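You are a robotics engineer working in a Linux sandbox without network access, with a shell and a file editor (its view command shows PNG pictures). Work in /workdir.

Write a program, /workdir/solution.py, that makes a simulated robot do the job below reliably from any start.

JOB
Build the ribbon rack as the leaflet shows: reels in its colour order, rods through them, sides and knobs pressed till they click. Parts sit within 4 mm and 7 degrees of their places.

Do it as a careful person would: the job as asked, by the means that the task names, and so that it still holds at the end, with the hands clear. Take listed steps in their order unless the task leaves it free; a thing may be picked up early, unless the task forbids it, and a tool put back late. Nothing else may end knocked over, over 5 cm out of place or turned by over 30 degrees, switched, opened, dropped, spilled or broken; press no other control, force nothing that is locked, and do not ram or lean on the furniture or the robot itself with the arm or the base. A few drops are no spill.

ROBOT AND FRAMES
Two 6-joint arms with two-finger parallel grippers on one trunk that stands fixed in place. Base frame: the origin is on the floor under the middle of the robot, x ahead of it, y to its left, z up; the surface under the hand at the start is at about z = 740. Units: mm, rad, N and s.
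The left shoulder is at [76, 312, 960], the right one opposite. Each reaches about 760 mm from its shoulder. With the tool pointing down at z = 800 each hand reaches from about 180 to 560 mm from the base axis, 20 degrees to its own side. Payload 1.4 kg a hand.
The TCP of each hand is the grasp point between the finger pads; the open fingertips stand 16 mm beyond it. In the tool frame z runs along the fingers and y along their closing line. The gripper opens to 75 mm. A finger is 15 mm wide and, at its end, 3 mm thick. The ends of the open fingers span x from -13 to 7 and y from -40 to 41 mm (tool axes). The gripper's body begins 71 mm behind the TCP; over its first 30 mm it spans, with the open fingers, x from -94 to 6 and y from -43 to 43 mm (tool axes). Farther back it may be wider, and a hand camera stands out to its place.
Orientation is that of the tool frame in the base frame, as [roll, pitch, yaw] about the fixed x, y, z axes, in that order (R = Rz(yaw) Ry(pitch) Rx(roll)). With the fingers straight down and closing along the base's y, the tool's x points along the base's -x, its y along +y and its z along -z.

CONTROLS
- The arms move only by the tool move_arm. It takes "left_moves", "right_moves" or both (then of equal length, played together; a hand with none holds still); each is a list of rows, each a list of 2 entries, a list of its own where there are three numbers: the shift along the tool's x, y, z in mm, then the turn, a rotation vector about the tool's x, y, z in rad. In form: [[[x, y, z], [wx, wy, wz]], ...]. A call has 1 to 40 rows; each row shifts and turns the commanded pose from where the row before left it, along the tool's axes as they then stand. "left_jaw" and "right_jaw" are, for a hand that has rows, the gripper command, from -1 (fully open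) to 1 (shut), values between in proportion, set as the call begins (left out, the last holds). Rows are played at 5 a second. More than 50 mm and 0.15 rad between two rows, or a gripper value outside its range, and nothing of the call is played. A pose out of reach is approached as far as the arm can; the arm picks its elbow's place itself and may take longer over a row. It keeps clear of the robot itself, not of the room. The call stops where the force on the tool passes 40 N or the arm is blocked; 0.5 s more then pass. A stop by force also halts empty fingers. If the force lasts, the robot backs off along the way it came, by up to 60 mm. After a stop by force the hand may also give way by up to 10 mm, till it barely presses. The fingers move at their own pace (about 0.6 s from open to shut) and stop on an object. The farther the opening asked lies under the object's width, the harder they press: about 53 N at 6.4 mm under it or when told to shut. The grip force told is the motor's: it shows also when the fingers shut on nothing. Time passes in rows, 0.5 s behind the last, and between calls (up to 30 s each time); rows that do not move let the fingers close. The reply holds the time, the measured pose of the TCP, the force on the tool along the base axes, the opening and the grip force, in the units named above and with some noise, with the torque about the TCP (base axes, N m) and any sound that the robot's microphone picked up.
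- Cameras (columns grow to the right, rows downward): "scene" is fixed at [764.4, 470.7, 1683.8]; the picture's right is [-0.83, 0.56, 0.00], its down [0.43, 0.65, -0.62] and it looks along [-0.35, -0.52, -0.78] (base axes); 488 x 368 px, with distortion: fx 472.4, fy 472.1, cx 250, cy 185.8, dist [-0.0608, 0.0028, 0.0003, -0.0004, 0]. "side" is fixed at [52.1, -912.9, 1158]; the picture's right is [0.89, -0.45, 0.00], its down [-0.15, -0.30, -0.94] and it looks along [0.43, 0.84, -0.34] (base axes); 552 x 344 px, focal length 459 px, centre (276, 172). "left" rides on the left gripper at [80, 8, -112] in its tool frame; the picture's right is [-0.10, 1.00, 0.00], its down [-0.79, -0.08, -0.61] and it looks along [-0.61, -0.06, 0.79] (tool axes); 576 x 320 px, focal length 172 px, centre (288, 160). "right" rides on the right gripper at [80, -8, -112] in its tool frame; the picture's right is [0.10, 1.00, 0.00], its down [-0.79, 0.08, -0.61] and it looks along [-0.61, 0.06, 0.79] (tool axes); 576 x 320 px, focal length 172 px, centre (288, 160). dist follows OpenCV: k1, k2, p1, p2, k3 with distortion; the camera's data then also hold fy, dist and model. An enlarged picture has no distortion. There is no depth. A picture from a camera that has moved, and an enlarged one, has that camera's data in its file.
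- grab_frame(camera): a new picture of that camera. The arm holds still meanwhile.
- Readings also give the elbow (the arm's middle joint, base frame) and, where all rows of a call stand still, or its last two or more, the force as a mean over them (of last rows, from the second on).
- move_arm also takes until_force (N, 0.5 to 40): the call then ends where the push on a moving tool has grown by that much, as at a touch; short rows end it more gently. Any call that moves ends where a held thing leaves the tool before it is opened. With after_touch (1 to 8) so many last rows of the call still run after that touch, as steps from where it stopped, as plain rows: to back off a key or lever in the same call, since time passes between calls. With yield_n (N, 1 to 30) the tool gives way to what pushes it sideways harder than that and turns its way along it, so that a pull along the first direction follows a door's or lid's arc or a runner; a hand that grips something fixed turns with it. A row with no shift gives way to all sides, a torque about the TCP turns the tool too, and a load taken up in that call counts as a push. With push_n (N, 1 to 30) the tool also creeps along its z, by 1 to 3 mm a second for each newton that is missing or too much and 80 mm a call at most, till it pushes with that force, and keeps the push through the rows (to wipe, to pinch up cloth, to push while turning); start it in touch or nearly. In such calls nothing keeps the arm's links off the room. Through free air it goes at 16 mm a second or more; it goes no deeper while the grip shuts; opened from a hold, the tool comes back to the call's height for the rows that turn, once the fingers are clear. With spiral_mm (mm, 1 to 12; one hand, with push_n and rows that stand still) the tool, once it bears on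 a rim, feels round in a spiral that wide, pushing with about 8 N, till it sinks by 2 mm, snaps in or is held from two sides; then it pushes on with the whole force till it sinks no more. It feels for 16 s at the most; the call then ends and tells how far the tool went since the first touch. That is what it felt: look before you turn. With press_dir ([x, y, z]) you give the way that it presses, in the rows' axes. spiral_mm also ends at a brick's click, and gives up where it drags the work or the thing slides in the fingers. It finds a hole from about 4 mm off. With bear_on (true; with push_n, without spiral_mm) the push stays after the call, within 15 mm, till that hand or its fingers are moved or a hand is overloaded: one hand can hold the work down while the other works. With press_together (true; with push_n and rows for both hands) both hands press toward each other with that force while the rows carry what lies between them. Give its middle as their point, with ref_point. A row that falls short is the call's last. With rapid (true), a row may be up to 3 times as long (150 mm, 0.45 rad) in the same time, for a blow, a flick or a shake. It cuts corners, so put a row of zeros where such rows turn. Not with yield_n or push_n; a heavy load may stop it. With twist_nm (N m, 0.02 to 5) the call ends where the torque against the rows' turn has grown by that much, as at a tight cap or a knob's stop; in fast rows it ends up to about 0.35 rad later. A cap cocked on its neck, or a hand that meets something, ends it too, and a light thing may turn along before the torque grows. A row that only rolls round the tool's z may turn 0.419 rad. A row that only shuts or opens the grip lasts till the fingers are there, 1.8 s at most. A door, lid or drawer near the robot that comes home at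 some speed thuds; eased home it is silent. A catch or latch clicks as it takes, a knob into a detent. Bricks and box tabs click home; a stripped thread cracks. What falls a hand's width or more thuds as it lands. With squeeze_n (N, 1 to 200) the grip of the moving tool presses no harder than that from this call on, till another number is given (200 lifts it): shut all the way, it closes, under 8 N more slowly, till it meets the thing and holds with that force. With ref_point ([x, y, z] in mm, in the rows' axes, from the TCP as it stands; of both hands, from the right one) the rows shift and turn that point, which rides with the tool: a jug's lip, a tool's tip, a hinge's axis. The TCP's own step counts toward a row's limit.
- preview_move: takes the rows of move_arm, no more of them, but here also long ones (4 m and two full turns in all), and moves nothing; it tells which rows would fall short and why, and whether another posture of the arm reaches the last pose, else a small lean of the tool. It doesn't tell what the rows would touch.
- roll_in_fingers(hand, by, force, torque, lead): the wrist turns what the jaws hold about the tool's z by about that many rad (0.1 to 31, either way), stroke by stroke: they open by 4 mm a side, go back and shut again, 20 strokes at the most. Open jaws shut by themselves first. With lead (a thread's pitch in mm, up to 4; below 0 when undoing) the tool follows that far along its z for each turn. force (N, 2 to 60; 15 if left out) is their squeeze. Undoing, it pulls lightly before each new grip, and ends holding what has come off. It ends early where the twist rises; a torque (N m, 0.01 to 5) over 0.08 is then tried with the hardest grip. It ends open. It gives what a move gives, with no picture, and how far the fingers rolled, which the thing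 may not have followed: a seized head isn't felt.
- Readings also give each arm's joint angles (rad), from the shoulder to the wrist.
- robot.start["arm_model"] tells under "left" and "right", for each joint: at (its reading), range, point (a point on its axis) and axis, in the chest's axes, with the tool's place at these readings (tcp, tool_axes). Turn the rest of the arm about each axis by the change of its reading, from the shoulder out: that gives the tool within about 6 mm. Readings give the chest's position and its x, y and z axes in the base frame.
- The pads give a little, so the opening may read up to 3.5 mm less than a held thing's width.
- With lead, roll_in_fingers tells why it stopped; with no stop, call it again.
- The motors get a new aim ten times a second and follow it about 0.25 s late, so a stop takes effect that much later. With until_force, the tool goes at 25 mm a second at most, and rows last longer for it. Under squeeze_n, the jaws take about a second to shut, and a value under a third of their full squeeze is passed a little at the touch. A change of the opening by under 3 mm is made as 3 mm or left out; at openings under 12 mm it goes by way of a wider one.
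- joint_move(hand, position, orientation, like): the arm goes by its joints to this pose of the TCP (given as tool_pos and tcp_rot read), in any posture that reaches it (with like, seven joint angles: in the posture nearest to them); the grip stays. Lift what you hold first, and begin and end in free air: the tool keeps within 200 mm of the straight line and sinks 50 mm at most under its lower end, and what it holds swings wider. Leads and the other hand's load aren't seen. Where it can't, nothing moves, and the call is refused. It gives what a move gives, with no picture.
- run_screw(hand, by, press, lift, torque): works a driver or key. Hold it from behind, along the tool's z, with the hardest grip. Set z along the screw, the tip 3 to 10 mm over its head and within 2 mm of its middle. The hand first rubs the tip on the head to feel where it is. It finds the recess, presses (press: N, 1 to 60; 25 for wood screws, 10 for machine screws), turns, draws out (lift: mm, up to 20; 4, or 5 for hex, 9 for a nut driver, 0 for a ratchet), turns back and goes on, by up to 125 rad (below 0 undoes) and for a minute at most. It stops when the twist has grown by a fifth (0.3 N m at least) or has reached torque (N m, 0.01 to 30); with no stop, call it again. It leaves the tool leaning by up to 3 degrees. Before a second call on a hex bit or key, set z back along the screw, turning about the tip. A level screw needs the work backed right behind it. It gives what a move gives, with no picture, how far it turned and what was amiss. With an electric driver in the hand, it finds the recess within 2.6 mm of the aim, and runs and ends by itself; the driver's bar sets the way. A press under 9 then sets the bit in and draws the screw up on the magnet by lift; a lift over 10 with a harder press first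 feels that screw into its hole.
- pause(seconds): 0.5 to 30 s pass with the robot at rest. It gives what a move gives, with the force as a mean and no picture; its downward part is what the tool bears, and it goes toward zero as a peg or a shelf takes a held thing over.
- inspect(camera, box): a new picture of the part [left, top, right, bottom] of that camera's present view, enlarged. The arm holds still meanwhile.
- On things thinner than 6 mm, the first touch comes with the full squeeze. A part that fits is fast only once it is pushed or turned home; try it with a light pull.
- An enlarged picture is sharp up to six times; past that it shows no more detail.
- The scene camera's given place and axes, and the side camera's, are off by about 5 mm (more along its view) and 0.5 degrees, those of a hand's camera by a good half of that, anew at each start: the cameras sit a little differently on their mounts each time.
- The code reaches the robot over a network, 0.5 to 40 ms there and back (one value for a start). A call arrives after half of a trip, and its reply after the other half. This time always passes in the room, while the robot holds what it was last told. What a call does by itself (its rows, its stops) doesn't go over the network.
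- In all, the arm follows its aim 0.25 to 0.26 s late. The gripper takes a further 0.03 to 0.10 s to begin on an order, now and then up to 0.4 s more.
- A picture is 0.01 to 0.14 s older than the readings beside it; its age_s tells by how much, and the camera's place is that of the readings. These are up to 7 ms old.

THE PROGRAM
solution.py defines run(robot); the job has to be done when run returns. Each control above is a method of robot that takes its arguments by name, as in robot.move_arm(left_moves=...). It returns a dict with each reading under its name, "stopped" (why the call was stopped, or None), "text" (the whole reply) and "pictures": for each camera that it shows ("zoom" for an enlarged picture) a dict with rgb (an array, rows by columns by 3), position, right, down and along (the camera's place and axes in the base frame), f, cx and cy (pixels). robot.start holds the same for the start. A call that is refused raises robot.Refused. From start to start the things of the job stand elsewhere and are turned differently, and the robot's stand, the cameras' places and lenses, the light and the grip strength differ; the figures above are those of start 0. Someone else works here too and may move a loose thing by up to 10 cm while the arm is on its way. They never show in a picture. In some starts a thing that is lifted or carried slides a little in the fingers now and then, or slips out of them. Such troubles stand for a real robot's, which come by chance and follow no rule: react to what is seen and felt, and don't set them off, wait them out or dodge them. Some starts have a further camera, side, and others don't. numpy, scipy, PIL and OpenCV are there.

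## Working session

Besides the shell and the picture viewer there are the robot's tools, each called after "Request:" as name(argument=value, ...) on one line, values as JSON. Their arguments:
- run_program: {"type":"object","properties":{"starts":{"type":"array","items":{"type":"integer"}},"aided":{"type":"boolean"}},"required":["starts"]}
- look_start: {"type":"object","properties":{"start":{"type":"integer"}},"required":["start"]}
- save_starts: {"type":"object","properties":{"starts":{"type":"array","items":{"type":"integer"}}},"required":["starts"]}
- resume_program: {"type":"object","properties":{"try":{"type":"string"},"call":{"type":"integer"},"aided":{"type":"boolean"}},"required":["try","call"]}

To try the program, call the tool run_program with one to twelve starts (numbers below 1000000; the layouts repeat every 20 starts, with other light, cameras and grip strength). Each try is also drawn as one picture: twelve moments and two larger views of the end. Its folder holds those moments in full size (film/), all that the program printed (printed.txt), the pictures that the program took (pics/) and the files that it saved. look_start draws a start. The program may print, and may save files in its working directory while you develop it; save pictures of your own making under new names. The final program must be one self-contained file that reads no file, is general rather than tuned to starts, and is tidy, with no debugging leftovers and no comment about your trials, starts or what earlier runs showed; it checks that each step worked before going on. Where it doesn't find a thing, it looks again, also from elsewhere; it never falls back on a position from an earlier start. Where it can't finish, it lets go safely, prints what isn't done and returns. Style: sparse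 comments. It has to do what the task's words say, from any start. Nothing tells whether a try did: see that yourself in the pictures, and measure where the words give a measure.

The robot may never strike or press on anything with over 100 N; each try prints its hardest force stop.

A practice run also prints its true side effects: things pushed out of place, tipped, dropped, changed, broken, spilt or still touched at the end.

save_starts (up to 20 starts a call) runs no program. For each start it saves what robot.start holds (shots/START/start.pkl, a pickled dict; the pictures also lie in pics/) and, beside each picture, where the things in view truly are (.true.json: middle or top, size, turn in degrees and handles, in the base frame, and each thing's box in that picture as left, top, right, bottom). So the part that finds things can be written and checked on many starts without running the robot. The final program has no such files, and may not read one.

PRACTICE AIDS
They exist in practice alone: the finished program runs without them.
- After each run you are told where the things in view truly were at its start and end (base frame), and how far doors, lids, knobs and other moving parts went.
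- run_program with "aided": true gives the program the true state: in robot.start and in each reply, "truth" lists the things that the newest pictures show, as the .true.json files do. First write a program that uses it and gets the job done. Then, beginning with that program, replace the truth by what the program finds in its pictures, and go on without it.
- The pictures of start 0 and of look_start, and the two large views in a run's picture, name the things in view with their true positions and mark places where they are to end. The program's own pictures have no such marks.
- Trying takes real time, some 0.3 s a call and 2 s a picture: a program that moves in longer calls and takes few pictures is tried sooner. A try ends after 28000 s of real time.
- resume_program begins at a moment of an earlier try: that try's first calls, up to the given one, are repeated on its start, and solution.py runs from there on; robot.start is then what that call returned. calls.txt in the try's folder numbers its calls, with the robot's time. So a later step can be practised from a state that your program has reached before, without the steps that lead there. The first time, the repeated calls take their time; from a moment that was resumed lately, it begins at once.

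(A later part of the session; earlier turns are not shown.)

View /workdir/v/scenes0.png

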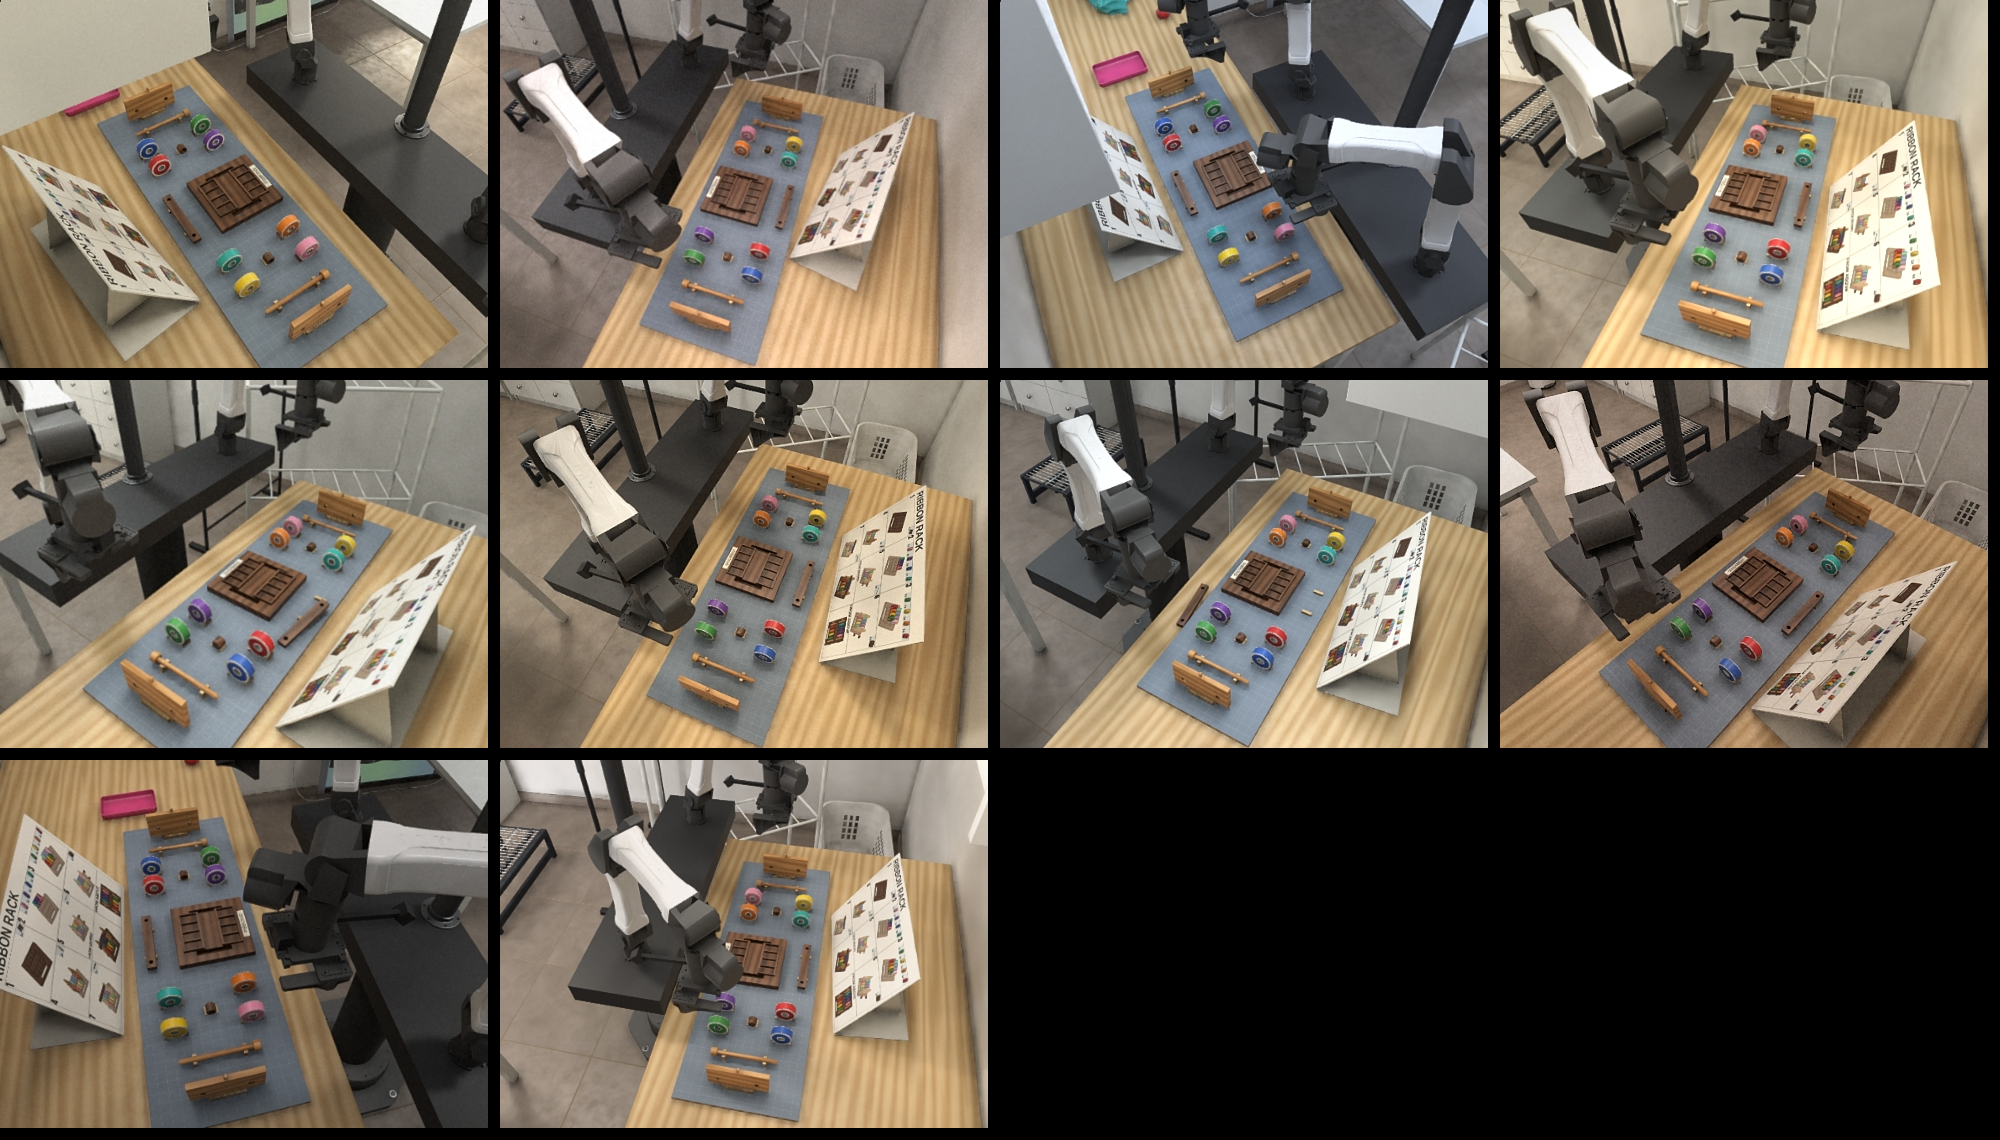

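View /workdir/v/scenes1.png

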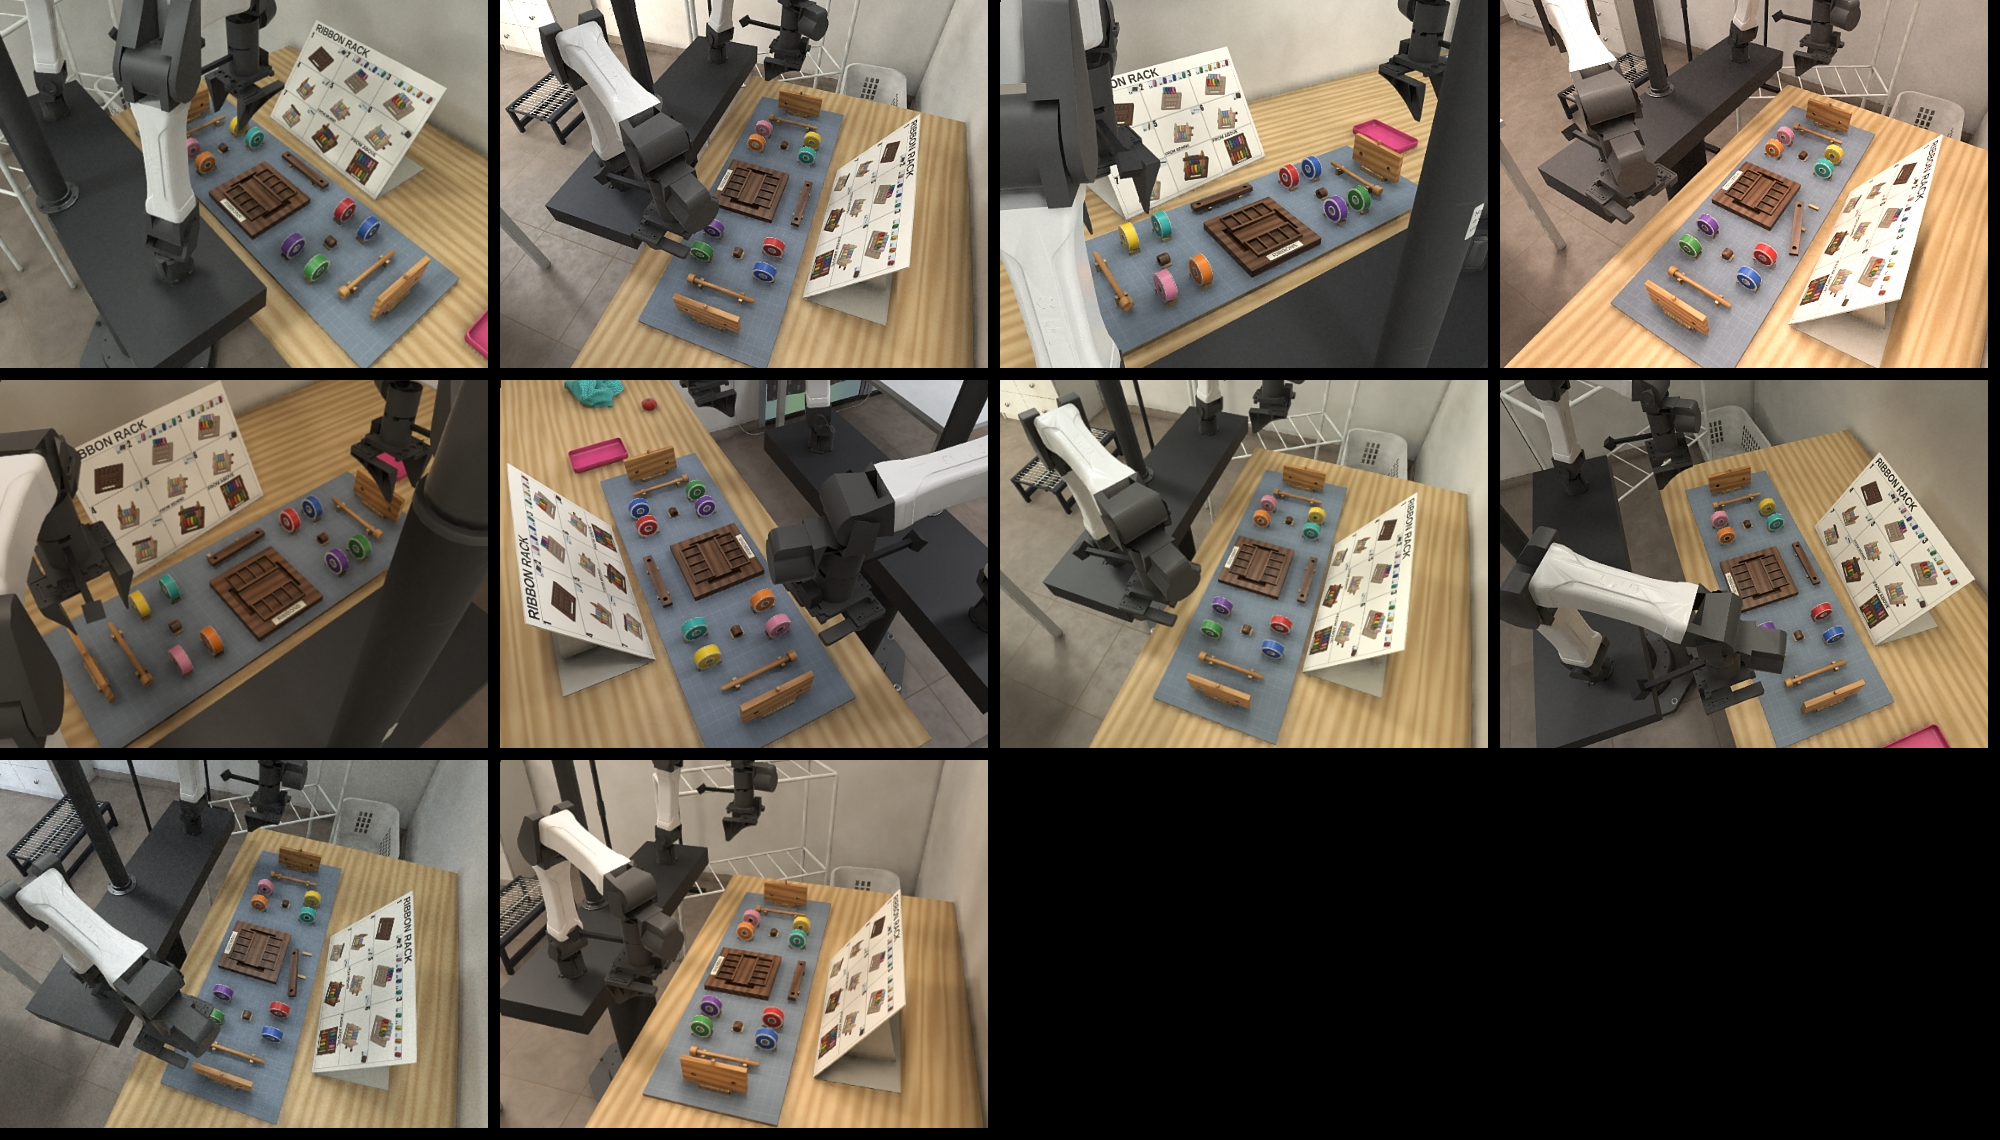

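```bash
cd /workdir; python3 -c "
import json,glob,pickle
for s in range(20):
    t=json.load(open(f'shots/{s}/pics/000_scene.true.json'))['things']
    b=[x for x in t if x['name']=='rack base'][0]['centre']
    print(s,b,[ (x['name'][:6],[round(x['centre'][i]-b[i]) for i in range(3)],x['yaw'],x['tilt']) for x in t if x['name'] in('top rail',)], hash(str(sorted([(x['name'],[round(x['centre'][i]-b[i]) for i in range(3)],x['yaw'],x['tilt']) for x in t if x['name']!='top rail'])))%1000)
"
cat > solution.py <<'EOF'
def run(robot):
    for cam, box in [("scene",[95,45,270,215]),("scene",[100,45,180,125]),("scene",[165,45,245,125]),("scene",[130,110,210,190]),("scene",[190,110,270,190]),("scene",[195,180,325,280]),
                     ("scene",[320,130,430,215]),("scene",[85,215,220,320]),("scene",[185,175,260,220])]:
        r = robot.inspect(camera=cam, box=box)
        p = r["pictures"]["zoom"]
        print(r["text"], {k:(v if k!='rgb' else v.shape) for k,v in p.items()})
EOF
```

```text
0 [394.0, -140.0, 763.0] [('top ra', [149, 0, 1], -90.0, 0)] 166
1 [394.0, -140.0, 763.0] [('top ra', [149, 0, 1], -90.0, 0)] 166
2 [344.0, -190.0, 763.0] [('top ra', [149, 0, 1], -90.0, 0)] 166
3 [394.0, -140.0, 763.0] [('top ra', [149, 0, 1], -90.0, 0)] 166
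4 [444.0, -90.0, 763.0] [('top ra', [157, -53, 0], 80.0, 5)] 166
5 [394.0, -140.0, 763.0] [('top ra', [149, 0, 1], -90.0, 0)] 166
6 [444.0, -90.0, 763.0] [('top ra', [-131, -159, -17], -83.0, 0)] 166
7 [344.0, -90.0, 763.0] [('top ra', [149, 0, 1], -90.0, 0)] 166
8 [444.0, -140.0, 763.0] [('top ra', [149, 0, 1], -90.0, 0)] 166
9 [344.0, -190.0, 763.0] [('top ra', [149, 0, 1], -90.0, 0)] 166
10 [344.0, -190.0, 763.0] [('top ra', [149, 0, 1], -90.0, 0)] 166
11 [344.0, -140.0, 763.0] [('top ra', [149, 0, 1], -90.0, 0)] 166
12 [394.0, -140.0, 763.0] [('top ra', [149, 0, 1], -90.0, 0)] 166
13 [394.0, -140.0, 763.0] [('top ra', [143, -48, 1], 111.0, 6)] 166
14 [344.0, -190.0, 763.0] [('top ra', [136, -23, 1], -88.0, 0)] 166
15 [444.0, -140.0, 763.0] [('top ra', [149, 0, 1], -90.0, 0)] 166
16 [394.0, -140.0, 763.0] [('top ra', [149, 0, 1], -90.0, 0)] 166
17 [494.0, -140.0, 763.0] [('top ra', [149, 0, 1], -90.0, 0)] 166
18 [394.0, -40.0, 763.0] [('top ra', [126, -35, -2], 101.0, 32)] 166
19 [444.0, -90.0, 763.0] [('top ra', [149, 0, 1], -90.0, 0)] 166
```

Request:
run_program(starts=[12], aided=true)

```text
start 12: the program ran to its end; ended at 0 s after 9 calls; force stops 0; side effects: none; picture: runs/002_start12/film.png
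truly, at the start (base frame, mm): rod middle [433.0, 165.0, 769.0], turned -90.0 degrees; rod middle [433.0, -445.0, 769.0], turned -90.0 degrees; red ribbon reel middle [513.0, -305.0, 777.0], turned 180.0 degrees; orange ribbon reel middle [353.0, 25.0, 777.0], turned 180.0 degrees; yellow ribbon reel middle [513.0, 95.0, 777.0], turned 180.0 degrees; green ribbon reel middle [353.0, -375.0, 777.0], turned 180.0 degrees; teal ribbon reel middle [513.0, 25.0, 777.0], turned 180.0 degrees; blue ribbon reel middle [513.0, -375.0, 777.0], turned 180.0 degrees; purple ribbon reel middle [353.0, -305.0, 777.0], turned 180.0 degrees; pink ribbon reel middle [353.0, 95.0, 777.0], turned 180.0 degrees; top rail middle [543.0, -140.0, 764.0], turned -90.0 degrees; rack side middle [433.0, 235.0, 798.0], turned -90.0 degrees; rod knob middle [433.0, 60.0, 761.0], turned 0.0 degrees; rack side middle [433.0, -515.0, 798.0], turned -90.0 degrees; rod knob middle [433.0, -340.0, 761.0], turned 0.0 degrees; rack base middle [394.0, -140.0, 763.0], turned -90.0 degrees
truly, at the end (base frame, mm): rod middle [433.0, 165.0, 769.0], turned -90.0 degrees; rod middle [433.0, -445.0, 769.0], turned -90.0 degrees; red ribbon reel middle [513.0, -305.0, 777.0], turned 180.0 degrees; orange ribbon reel middle [353.0, 25.0, 777.0], turned 180.0 degrees; yellow ribbon reel middle [513.0, 95.0, 777.0], turned 180.0 degrees; green ribbon reel middle [353.0, -375.0, 777.0], turned 180.0 degrees; teal ribbon reel middle [513.0, 25.0, 777.0], turned 180.0 degrees; blue ribbon reel middle [513.0, -375.0, 777.0], turned 180.0 degrees; purple ribbon reel middle [353.0, -305.0, 777.0], turned 180.0 degrees; pink ribbon reel middle [353.0, 95.0, 777.0], turned 180.0 degrees; top rail middle [543.0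, -140.0, 764.0], turned -90.0 degrees; rack side middle [433.0, 235.0, 798.0], turned -90.0 degrees; rod knob middle [433.0, 60.0, 761.0], turned 0.0 degrees; rack side middle [433.0, -515.0, 798.0], turned -90.0 degrees; rod knob middle [433.0, -340.0, 761.0], turned 0.0 degrees; rack base middle [394.0, -140.0, 763.0], turned -90.0 degrees
 'f': 1022.8, 'cx': 391.9, 'cy': 308.7, 'age_s': 0.07, 'rgb': (372, 488, 3)}
4.57 times; it has an f, cx and cy of its own {'position': array([-213.2,  302.2, 1362.4]), 'right': array([-0.5689, -0.8224,  0.    ]), 'down': array([-0.448 ,  0.3099, -0.8386]), 'along': array([ 0.6897, -0.4771, -0.5447]), 'f': 2157.9, 'cx': 750.6, 'cy': 651.0, 'age_s': 0.066, 'rgb': (372, 488, 3)}
4.60 times; it has an f, cx and cy of its own {'position': array([-213.2,  302.2, 1362.4]), 'right': array([-0.5689, -0.8224,  0.    ]), 'down': array([-0.448 ,  0.3099, -0.8386]), 'along': array([ 0.6897, -0.4771, -0.5447]), 'f': 2171.4, 'cx': 452.0, 'cy': 652.3, 'age_s': 0.086, 'rgb': (372, 488, 3)}
4.63 times; it has an f, cx and cy of its own {'position': array([-213.2,  302.2, 1362.4]), 'right': array([-0.5689, -0.8224,  0.    ]), 'down': array([-0.448 ,  0.3099, -0.8386]), 'along': array([ 0.6897, -0.4771, -0.5447]), 'f': 2185.0, 'cx': 615.5, 'cy': 352.8, 'age_s': 0.093, 'rgb': (372, 488, 3)}
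4.64 times; it has an f, cx and cy of its own {'position': array([-213.2,  302.2, 1362.4]), 'right': array([-0.5689, -0.8224,  0.    ]), 'down': array([-0.448 ,  0.3099, -0.8386]), 'along': array([ 0.6897, -0.4771, -0.5447]), 'f': 2191.9, 'cx': 337.0, 'cy': 352.7, 'age_s': 0.09, 'rgb': (372, 488, 3)}
3.71 times; it has an f, cx and cy of its own {'position': array([-213.2,  302.2, 1362.4]), 'right': array([-0.5689, -0.8224,  0.    ]), 'down': array([-0.448 ,  0.3099, -0.8386]), 'along': array([ 0.6897, -0.4771, -0.5447]), 'f': 1751.3, 'cx': 206.7, 'cy': 21.5, 'age_s': 0.086, 'rgb': (372, 488, 3)}
4.33 times; it has an f, cx and cy of its own {'position': array([-213.2,  302.2, 1362.4]), 'right': array([-0.5689, -0.8224,  0.    ]), 'down': array([-0.448 ,  0.3099, -0.8386]), 'along': array([ 0.6897, -0.4771, -0.5447]), 'f': 2047.5, 'cx': -302.3, 'cy': 244.5, 'age_s': 0.073, 'rgb': (372, 488, 3)}
3.49 times; it has an f, cx and cy of its own {'position': array([-213.2,  302.2, 1362.4]), 'right': array([-0.5689, -0.8224,  0.    ]), 'down': array([-0.448 ,  0.3099, -0.8386]), 'along': array([ 0.6897, -0.4771, -0.5447]), 'f': 1650.1, 'cx': 587.8, 'cy': -102.2, 'age_s': 0.07, 'rgb': (372, 488, 3)}
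6.50 times; it has an f, cx and cy of its own {'position': array([-213.2,  302.2, 1362.4]), 'right': array([-0.5689, -0.8224,  0.    ]), 'down': array([-0.448 ,  0.3099, -0.8386]), 'along': array([ 0.6897, -0.4771, -0.5447]), 'f': 3072.7, 'cx': 423.0, 'cy': 109.7, 'age_s': 0.066, 'rgb': (372, 488, 3)}
```

```bash
cd /workdir; ls -R runs | head -60; cat runs/002_start12/calls.txt; cat > mont.py <<'EOF'
import sys
from PIL import Image
def mont(files, out, cols=3, scale=1.0):
    ims=[Image.open(f).convert('RGB') for f in files]
    ims=[im.resize((int(im.width*scale),int(im.height*scale)),Image.LANCZOS) for im in ims]
    w=max(i.width for i in ims); h=max(i.height for i in ims)
    rows=(len(ims)+cols-1)//cols
    W=Image.new('RGB',(cols*w,rows*h))
    for i,im in enumerate(ims): W.paste(im,((i%cols)*w,(i//cols)*h))
    W.save(out)
if __name__=='__main__':
    mont(sys.argv[4:],sys.argv[1],int(sys.argv[2]),float(sys.argv[3]))
EOF
python3 mont.py v/a.png 3 1.3 runs/002_start12/pics/*zoom*.png
```

```text
runs:
002_start12

runs/002_start12:
calls.txt
film
film.png
pics
printed.txt
solution.py

runs/002_start12/film:
00_0s.png
01_0s.png
02_0s.png
03_0s.png
04_0s.png
05_0s.png
06_0s.png
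07_0s.png
08_0s.png
09_0s.png
10_0s.png
11_0s.png

runs/002_start12/pics:
000_left.json
000_left.png
000_right.json
000_right.png
000_scene.json
000_scene.png
000_side.json
000_side.png
001_zoom.json
001_zoom.png
002_zoom.json
002_zoom.png
003_zoom.json
003_zoom.png
004_zoom.json
004_zoom.png
005_zoom.json
005_zoom.png
006_zoom.json
006_zoom.png
007_zoom.json
007_zoom.png
008_zoom.json
008_zoom.png
009_zoom.json
009_zoom.png
1 0.0 s inspect
2 0.1 s inspect
3 0.1 s inspect
4 0.1 s inspect
5 0.2 s inspect
6 0.2 s inspect
7 0.2 s inspect
8 0.2 s inspect
9 0.3 s inspect
```

View /workdir/v/a.png

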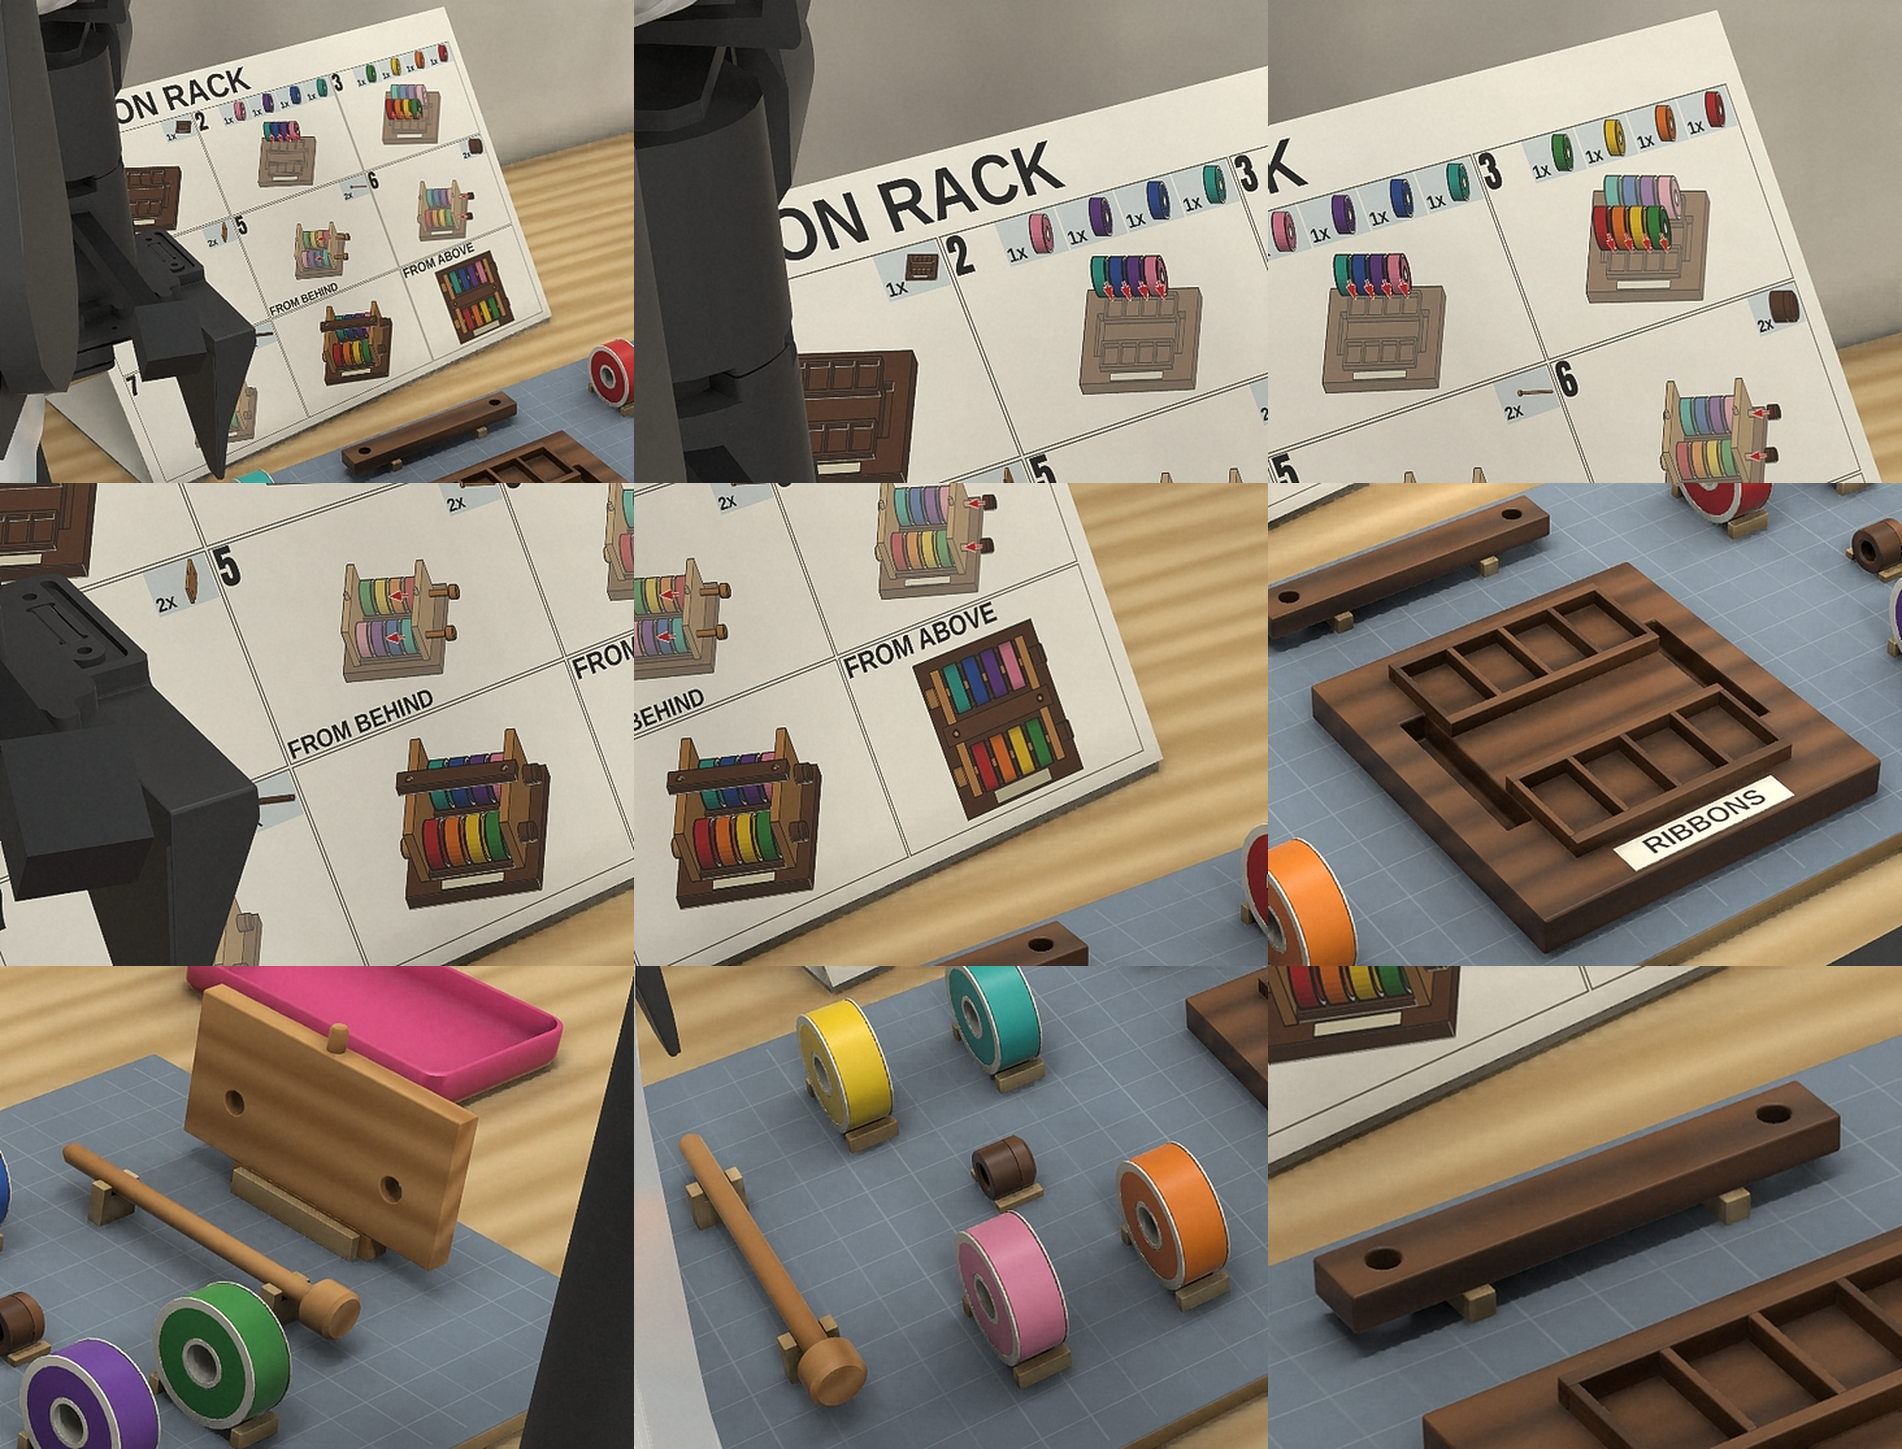

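```bash
cd /workdir; cat > solution.py <<'EOF'
import numpy as np
def proj(p, X):
    d = np.asarray(X, float) - p["position"]
    z = d @ p["along"]
    return np.stack([p["cx"] + p["f"] * (d @ p["right"]) / z, p["cy"] + p["f"] * (d @ p["down"]) / z], -1)
def run(robot):
    t = robot.start["truth"]
    print(type(t), t if not isinstance(t, list) else t[:2])
    things = t if isinstance(t, list) else t["things"]
    b = np.array([x for x in things if x["name"] == "rack base"][0]["centre"])
    for cam in ("scene", "side"):
        p = robot.start["pictures"][cam]
        P = [b + [x, y, z] for x, z in ((200, -20), (370, 230)) for y in (-200, 200)]
        uv = proj(p, P)
        h, w = p["rgb"].shape[:2]
        box = [max(0, uv[:, 0].min()), max(0, uv[:, 1].min()), min(w, uv[:, 0].max()), min(h, uv[:, 1].max())]
        try:
            robot.inspect(camera=cam, box=[int(v) for v in box])
        except robot.Refused as e:
            print(e)
EOF
```

```text
(no output)
```

Request:
run_program(starts=[10,14,17,19,27,44], aided=true)

```text
start 10: the program ran to its end; ended at 0 s after 2 calls; force stops 0; side effects: none; picture: runs/003_start10/film.png
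truly, at the start (base frame, mm): rod middle [383.0, 115.0, 769.0], turned -90.0 degrees; rod middle [383.0, -495.0, 769.0], turned -90.0 degrees; red ribbon reel middle [463.0, -355.0, 777.0], turned 180.0 degrees; orange ribbon reel middle [303.0, -25.0, 777.0], turned 180.0 degrees; yellow ribbon reel middle [463.0, 45.0, 777.0], turned 180.0 degrees; green ribbon reel middle [303.0, -425.0, 777.0], turned 180.0 degrees; teal ribbon reel middle [463.0, -25.0, 777.0], turned 180.0 degrees; blue ribbon reel middle [463.0, -425.0, 777.0], turned 180.0 degrees; purple ribbon reel middle [303.0, -355.0, 777.0], turned 180.0 degrees; pink ribbon reel middle [303.0, 45.0, 777.0], turned 180.0 degrees; top rail middle [493.0, -190.0, 764.0], turned -90.0 degrees; rack side middle [383.0, 185.0, 798.0], turned -90.0 degrees; rod knob middle [383.0, 10.0, 761.0], turned 0.0 degrees; rack side middle [383.0, -565.0, 798.0], turned -90.0 degrees; rod knob middle [383.0, -390.0, 761.0], turned 0.0 degrees; rack base middle [344.0, -190.0, 763.0], turned -90.0 degrees
truly, at the end (base frame, mm): rod middle [383.0, 115.0, 769.0], turned -90.0 degrees; rod middle [383.0, -495.0, 769.0], turned -90.0 degrees; red ribbon reel middle [463.0, -355.0, 777.0], turned 180.0 degrees; orange ribbon reel middle [303.0, -25.0, 777.0], turned 180.0 degrees; yellow ribbon reel middle [463.0, 45.0, 777.0], turned 180.0 degrees; green ribbon reel middle [303.0, -425.0, 777.0], turned 180.0 degrees; teal ribbon reel middle [463.0, -25.0, 777.0], turned 180.0 degrees; blue ribbon reel middle [463.0, -425.0, 777.0], turned 180.0 degrees; purple ribbon reel middle [303.0, -355.0, 777.0], turned 180.0 degrees; pink ribbon reel middle [303.0, 45.0, 777.0], turned 180.0 degrees; top rail middle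 [493.0, -190.0, 764.0], turned -90.0 degrees; rack side middle [383.0, 185.0, 798.0], turned -90.0 degrees; rod knob middle [383.0, 10.0, 761.0], turned 0.0 degrees; rack side middle [383.0, -565.0, 798.0], turned -90.0 degrees; rod knob middle [383.0, -390.0, 761.0], turned 0.0 degrees; rack base middle [344.0, -190.0, 763.0], turned -90.0 degrees
<class 'list'> [{'name': 'rod', 'centre': [383.0, 115.0, 769.0], 'size': [22.0, 22.0, 164.0], 'yaw': -90.0, 'tilt': 90, 'foot_top_z': [755.0, 782.0]}, {'name': 'rod', 'centre': [383.0, -495.0, 769.0], 'size': [22.0, 22.0, 164.0], 'yaw': -90.0, 'tilt': 90, 'foot_top_z': [755.0, 782.0]}]

start 14: the program ran to its end; ended at 0 s after 2 calls; force stops 0; side effects: none; picture: runs/003_start14/film.png
truly, at the start (base frame, mm): rod middle [383.0, 115.0, 769.0], turned -90.0 degrees; rod middle [383.0, -495.0, 769.0], turned -90.0 degrees; red ribbon reel middle [463.0, -355.0, 777.0], turned 180.0 degrees; orange ribbon reel middle [303.0, -25.0, 777.0], turned 180.0 degrees; yellow ribbon reel middle [463.0, 45.0, 777.0], turned 180.0 degrees; green ribbon reel middle [303.0, -425.0, 777.0], turned 180.0 degrees; teal ribbon reel middle [463.0, -25.0, 777.0], turned 180.0 degrees; blue ribbon reel middle [463.0, -425.0, 777.0], turned 180.0 degrees; purple ribbon reel middle [303.0, -355.0, 777.0], turned 180.0 degrees; pink ribbon reel middle [303.0, 45.0, 777.0], turned 180.0 degrees; top rail middle [480.0, -213.0, 764.0], turned -88.0 degrees; rack side middle [383.0, 185.0, 798.0], turned -90.0 degrees; rod knob middle [383.0, 10.0, 761.0], turned 0.0 degrees; rack side middle [383.0, -565.0, 798.0], turned -90.0 degrees; rod knob middle [383.0, -390.0, 761.0], turned 0.0 degrees; rack base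 middle [344.0, -190.0, 763.0], turned -90.0 degrees
truly, at the end (base frame, mm): rod middle [383.0, 115.0, 769.0], turned -90.0 degrees; rod middle [383.0, -495.0, 769.0], turned -90.0 degrees; red ribbon reel middle [463.0, -355.0, 777.0], turned 180.0 degrees; orange ribbon reel middle [303.0, -25.0, 777.0], turned 180.0 degrees; yellow ribbon reel middle [463.0, 45.0, 777.0], turned 180.0 degrees; green ribbon reel middle [303.0, -425.0, 777.0], turned 180.0 degrees; teal ribbon reel middle [463.0, -25.0, 777.0], turned 180.0 degrees; blue ribbon reel middle [463.0, -425.0, 777.0], turned 180.0 degrees; purple ribbon reel middle [303.0, -355.0, 777.0], turned 180.0 degrees; pink ribbon reel middle [303.0, 45.0, 777.0], turned 180.0 degrees; top rail middle [480.0, -213.0, 764.0], turned -88.0 degrees; rack side middle [383.0, 185.0, 798.0], turned -90.0 degrees; rod knob middle [383.0, 10.0, 761.0], turned 0.0 degrees; rack side middle [383.0, -565.0, 798.0], turned -90.0 degrees; rod knob middle [383.0, -390.0, 761.0], turned 0.0 degrees; rack base middle [344.0, -190.0, 763.0], turned -90.0 degrees
<class 'list'> [{'name': 'rod', 'centre': [383.0, 115.0, 769.0], 'size': [22.0, 22.0, 164.0], 'yaw': -90.0, 'tilt': 90, 'foot_top_z': [755.0, 782.0]}, {'name': 'rod', 'centre': [383.0, -495.0, 769.0], 'size': [22.0, 22.0, 164.0], 'yaw': -90.0, 'tilt': 90, 'foot_top_z': [755.0, 782.0]}]

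start 17: the program ran to its end; ended at 0 s after 2 calls; force stops 0; side effects: none; picture: runs/003_start17/film.png
truly, at the start (base frame, mm): rod middle [533.0, 165.0, 769.0], turned -90.0 degrees; rod middle [533.0, -445.0, 769.0], turned -90.0 degrees; red ribbon reel middle [613.0, -305.0, 777.0], turned 180.0 degrees; orange ribbon reel middle [453.0, 25.0, 777.0], turned 180.0 degrees; yellow ribbon reel middle [613.0, 95.0, 777.0], turned 180.0 degrees; green ribbon reel middle [453.0, -375.0, 777.0], turned 180.0 degrees; teal ribbon reel middle [613.0, 25.0, 777.0], turned 180.0 degrees; blue ribbon reel middle [613.0, -375.0, 777.0], turned 180.0 degrees; purple ribbon reel middle [453.0, -305.0, 777.0], turned 180.0 degrees; pink ribbon reel middle [453.0, 95.0, 777.0], turned 180.0 degrees; top rail middle [643.0, -140.0, 764.0], turned -90.0 degrees; rack side middle [533.0, 235.0, 798.0], turned -90.0 degrees; rod knob middle [533.0, 60.0, 761.0], turned 0.0 degrees; rack side middle [533.0, -515.0, 798.0], turned -90.0 degrees; rod knob middle [533.0, -340.0, 761.0], turned 0.0 degrees; rack base middle [494.0, -140.0, 763.0], turned -90.0 degrees
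truly, at the end (base frame, mm): rod middle [533.0, 165.0, 769.0], turned -90.0 degrees; rod middle [533.0, -445.0, 769.0], turned -90.0 degrees; red ribbon reel middle [613.0, -305.0, 777.0], turned 180.0 degrees; orange ribbon reel middle [453.0, 25.0, 777.0], turned 180.0 degrees; yellow ribbon reel middle [613.0, 95.0, 777.0], turned 180.0 degrees; green ribbon reel middle [453.0, -375.0, 777.0], turned 180.0 degrees; teal ribbon reel middle [613.0, 25.0, 777.0], turned 180.0 degrees; blue ribbon reel middle [613.0, -375.0, 777.0], turned 180.0 degrees; purple ribbon reel middle [453.0, -305.0, 777.0], turned 180.0 degrees; pink ribbon reel middle [453.0, 95.0, 777.0], turned 180.0 degrees; top rail middle [643.0, -140.0, 764.0], turned -90.0 degrees; rack side middle [533.0, 235.0, 798.0], turned -90.0 degrees; rod knob middle [533.0, 60.0, 761.0], turned 0.0 degrees; rack side middle [533.0, -515.0, 798.0], turned -90.0 degrees; rod knob middle [533.0, -340.0, 761.0], turned 0.0 degrees; rack base middle [494.0, -140.0, 763.0], turned -90.0 degrees
<class 'list'> [{'name': 'rod', 'centre': [533.0, 165.0, 769.0], 'size': [22.0, 22.0, 164.0], 'yaw': -90.0, 'tilt': 90, 'foot_top_z': [755.0, 782.0]}, {'name': 'rod', 'centre': [533.0, -445.0, 769.0], 'size': [22.0, 22.0, 164.0], 'yaw': -90.0, 'tilt': 90, 'foot_top_z': [755.0, 782.0]}]

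start 19: the program ran to its end; ended at 0 s after 2 calls; force stops 0; side effects: none; picture: runs/003_start19/film.png
truly, at the start (base frame, mm): rod middle [483.0, 215.0, 769.0], turned -90.0 degrees; rod middle [483.0, -395.0, 769.0], turned -90.0 degrees; red ribbon reel middle [563.0, -255.0, 777.0], turned 180.0 degrees; orange ribbon reel middle [403.0, 75.0, 777.0], turned 180.0 degrees; yellow ribbon reel middle [563.0, 145.0, 777.0], turned 180.0 degrees; green ribbon reel middle [403.0, -325.0, 777.0], turned 180.0 degrees; teal ribbon reel middle [563.0, 75.0, 777.0], turned 180.0 degrees; blue ribbon reel middle [563.0, -325.0, 777.0], turned 180.0 degrees; purple ribbon reel middle [403.0, -255.0, 777.0], turned 180.0 degrees; pink ribbon reel middle [403.0, 145.0, 777.0], turned 180.0 degrees; top rail middle [593.0, -90.0, 764.0], turned -90.0 degrees; rack side middle [483.0, 285.0, 798.0], turned -90.0 degrees; rod knob middle [483.0, 110.0, 761.0], turned 0.0 degrees; rack side middle [483.0, -465.0, 798.0], turned -90.0 degrees; rod knob middle [483.0, -290.0, 761.0], turned 0.0 degrees; rack base middle [444.0, -90.0, 763.0], turned -90.0 degrees
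truly, at the end (base frame, mm): rod middle [483.0, 215.0, 769.0], turned -90.0 degrees; rod middle [483.0, -395.0, 769.0], turned -90.0 degrees; red ribbon reel middle [563.0, -255.0, 777.0], turned 180.0 degrees; orange ribbon reel middle [403.0, 75.0, 777.0], turned 180.0 degrees; yellow ribbon reel middle [563.0, 145.0, 777.0], turned 180.0 degrees; green ribbon reel middle [403.0, -325.0, 777.0], turned 180.0 degrees; teal ribbon reel middle [563.0, 75.0, 777.0], turned 180.0 degrees; blue ribbon reel middle [563.0, -325.0, 777.0], turned 180.0 degrees; purple ribbon reel middle [403.0, -255.0, 777.0], turned 180.0 degrees; pink ribbon reel middle [403.0, 145.0, 777.0], turned 180.0 degrees; top rail middle [593.0, -90.0, 764.0], turned -90.0 degrees; rack side middle [483.0, 285.0, 798.0], turned -90.0 degrees; rod knob middle [483.0, 110.0, 761.0], turned 0.0 degrees; rack side middle [483.0, -465.0, 798.0], turned -90.0 degrees; rod knob middle [483.0, -290.0, 761.0], turned 0.0 degrees; rack base middle [444.0, -90.0, 763.0], turned -90.0 degrees
<class 'list'> [{'name': 'rod', 'centre': [483.0, 215.0, 769.0], 'size': [22.0, 22.0, 164.0], 'yaw': -90.0, 'tilt': 90, 'foot_top_z': [755.0, 782.0]}, {'name': 'rod', 'centre': [483.0, -395.0, 769.0], 'size': [22.0, 22.0, 164.0], 'yaw': -90.0, 'tilt': 90, 'foot_top_z': [755.0, 782.0]}]

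start 27: the program ran to its end; ended at 0 s after 2 calls; force stops 0; side effects: none; picture: runs/003_start27/film.png
truly, at the start (base frame, mm): rod middle [383.0, 215.0, 769.0], turned -90.0 degrees; rod middle [383.0, -395.0, 769.0], turned -90.0 degrees; red ribbon reel middle [463.0, -255.0, 777.0], turned 180.0 degrees; orange ribbon reel middle [303.0, 75.0, 777.0], turned 180.0 degrees; yellow ribbon reel middle [463.0, 145.0, 777.0], turned 180.0 degrees; green ribbon reel middle [303.0, -325.0, 777.0], turned 180.0 degrees; teal ribbon reel middle [463.0, 75.0, 777.0], turned 180.0 degrees; blue ribbon reel middle [463.0, -325.0, 777.0], turned 180.0 degrees; purple ribbon reel middle [303.0, -255.0, 777.0], turned 180.0 degrees; pink ribbon reel middle [303.0, 145.0, 777.0], turned 180.0 degrees; top rail middle [493.0, -90.0, 764.0], turned -90.0 degrees; rack side middle [383.0, 285.0, 798.0], turned -90.0 degrees; rod knob middle [383.0, 110.0, 761.0], turned 0.0 degrees; rack side middle [383.0, -465.0, 798.0], turned -90.0 degrees; rod knob middle [383.0, -290.0, 761.0], turned 0.0 degrees; rack base middle [344.0, -90.0, 763.0], turned -90.0 degrees
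truly, at the end (base frame, mm): rod middle [383.0, 215.0, 769.0], turned -90.0 degrees; rod middle [383.0, -395.0, 769.0], turned -90.0 degrees; red ribbon reel middle [463.0, -255.0, 777.0], turned 180.0 degrees; orange ribbon reel middle [303.0, 75.0, 777.0], turned 180.0 degrees; yellow ribbon reel middle [463.0, 145.0, 777.0], turned 180.0 degrees; green ribbon reel middle [303.0, -325.0, 777.0], turned 180.0 degrees; teal ribbon reel middle [463.0, 75.0, 777.0], turned 180.0 degrees; blue ribbon reel middle [463.0, -325.0, 777.0], turned 180.0 degrees; purple ribbon reel middle [303.0, -255.0, 777.0], turned 180.0 degrees; pink ribbon reel middle [303.0, 145.0, 777.0], turned 180.0 degrees; top rail middle [493.0, -90.0, 764.0], turned -90.0 degrees; rack side middle [383.0, 285.0, 798.0], turned -90.0 degrees; rod knob middle [383.0, 110.0, 761.0], turned 0.0 degrees; rack side middle [383.0, -465.0, 798.0], turned -90.0 degrees; rod knob middle [383.0, -290.0, 761.0], turned 0.0 degrees; rack base middle [344.0, -90.0, 763.0], turned -90.0 degrees
<class 'list'> [{'name': 'rod', 'centre': [383.0, 215.0, 769.0], 'size': [22.0, 22.0, 164.0], 'yaw': -90.0, 'tilt': 90, 'foot_top_z': [755.0, 782.0]}, {'name': 'rod', 'centre': [383.0, -395.0, 769.0], 'size': [22.0, 22.0, 164.0], 'yaw': -90.0, 'tilt': 90, 'foot_top_z': [755.0, 782.0]}]

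start 44: the program ran to its end; ended at 0 s after 2 calls; force stops 0; side effects: none; picture: runs/003_start44/film.png
truly, at the start (base frame, mm): rod middle [483.0, 215.0, 769.0], turned -90.0 degrees; rod middle [483.0, -395.0, 769.0], turned -90.0 degrees; red ribbon reel middle [563.0, -255.0, 777.0], turned 180.0 degrees; orange ribbon reel middle [403.0, 75.0, 777.0], turned 180.0 degrees; yellow ribbon reel middle [563.0, 145.0, 777.0], turned 180.0 degrees; green ribbon reel middle [403.0, -325.0, 777.0], turned 180.0 degrees; teal ribbon reel middle [563.0, 75.0, 777.0], turned 180.0 degrees; blue ribbon reel middle [563.0, -325.0, 777.0], turned 180.0 degrees; purple ribbon reel middle [403.0, -255.0, 777.0], turned 180.0 degrees; pink ribbon reel middle [403.0, 145.0, 777.0], turned 180.0 degrees; top rail middle [601.0, -143.0, 763.0], turned 80.0 degrees; rack side middle [483.0, 285.0, 798.0], turned -90.0 degrees; rod knob middle [483.0, 110.0, 761.0], turned 0.0 degrees; rack side middle [483.0, -465.0, 798.0], turned -90.0 degrees; rod knob middle [483.0, -290.0, 761.0], turned 0.0 degrees; rack base middle [444.0, -90.0, 763.0], turned -90.0 degrees
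truly, at the end (base frame, mm): rod middle [483.0, 215.0, 769.0], turned -90.0 degrees; rod middle [483.0, -395.0, 769.0], turned -90.0 degrees; red ribbon reel middle [563.0, -255.0, 777.0], turned 180.0 degrees; orange ribbon reel middle [403.0, 75.0, 777.0], turned 180.0 degrees; yellow ribbon reel middle [563.0, 145.0, 777.0], turned 180.0 degrees; green ribbon reel middle [403.0, -325.0, 777.0], turned 180.0 degrees; teal ribbon reel middle [563.0, 75.0, 777.0], turned 180.0 degrees; blue ribbon reel middle [563.0, -325.0, 777.0], turned 180.0 degrees; purple ribbon reel middle [403.0, -255.0, 777.0], turned 180.0 degrees; pink ribbon reel middle [403.0, 145.0, 777.0], turned 180.0 degrees; top rail middle [601.0, -143.0, 763.0], turned 80.0 degrees; rack side middle [483.0, 285.0, 798.0], turned -90.0 degrees; rod knob middle [483.0, 110.0, 761.0], turned 0.0 degrees; rack side middle [483.0, -465.0, 798.0], turned -90.0 degrees; rod knob middle [483.0, -290.0, 761.0], turned 0.0 degrees; rack base middle [444.0, -90.0, 763.0], turned -90.0 degrees
<class 'list'> [{'name': 'rod', 'centre': [483.0, 215.0, 769.0], 'size': [22.0, 22.0, 164.0], 'yaw': -90.0, 'tilt': 90, 'foot_top_z': [755.0, 782.0]}, {'name': 'rod', 'centre': [483.0, -395.0, 769.0], 'size': [22.0, 22.0, 164.0], 'yaw': -90.0, 'tilt': 90, 'foot_top_z': [755.0, 782.0]}]
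```

```bash
cd /workdir; python3 mont.py v/a.png 4 0.9 runs/003_start*/pics/*zoom*.png
```

```text
(no output)
```

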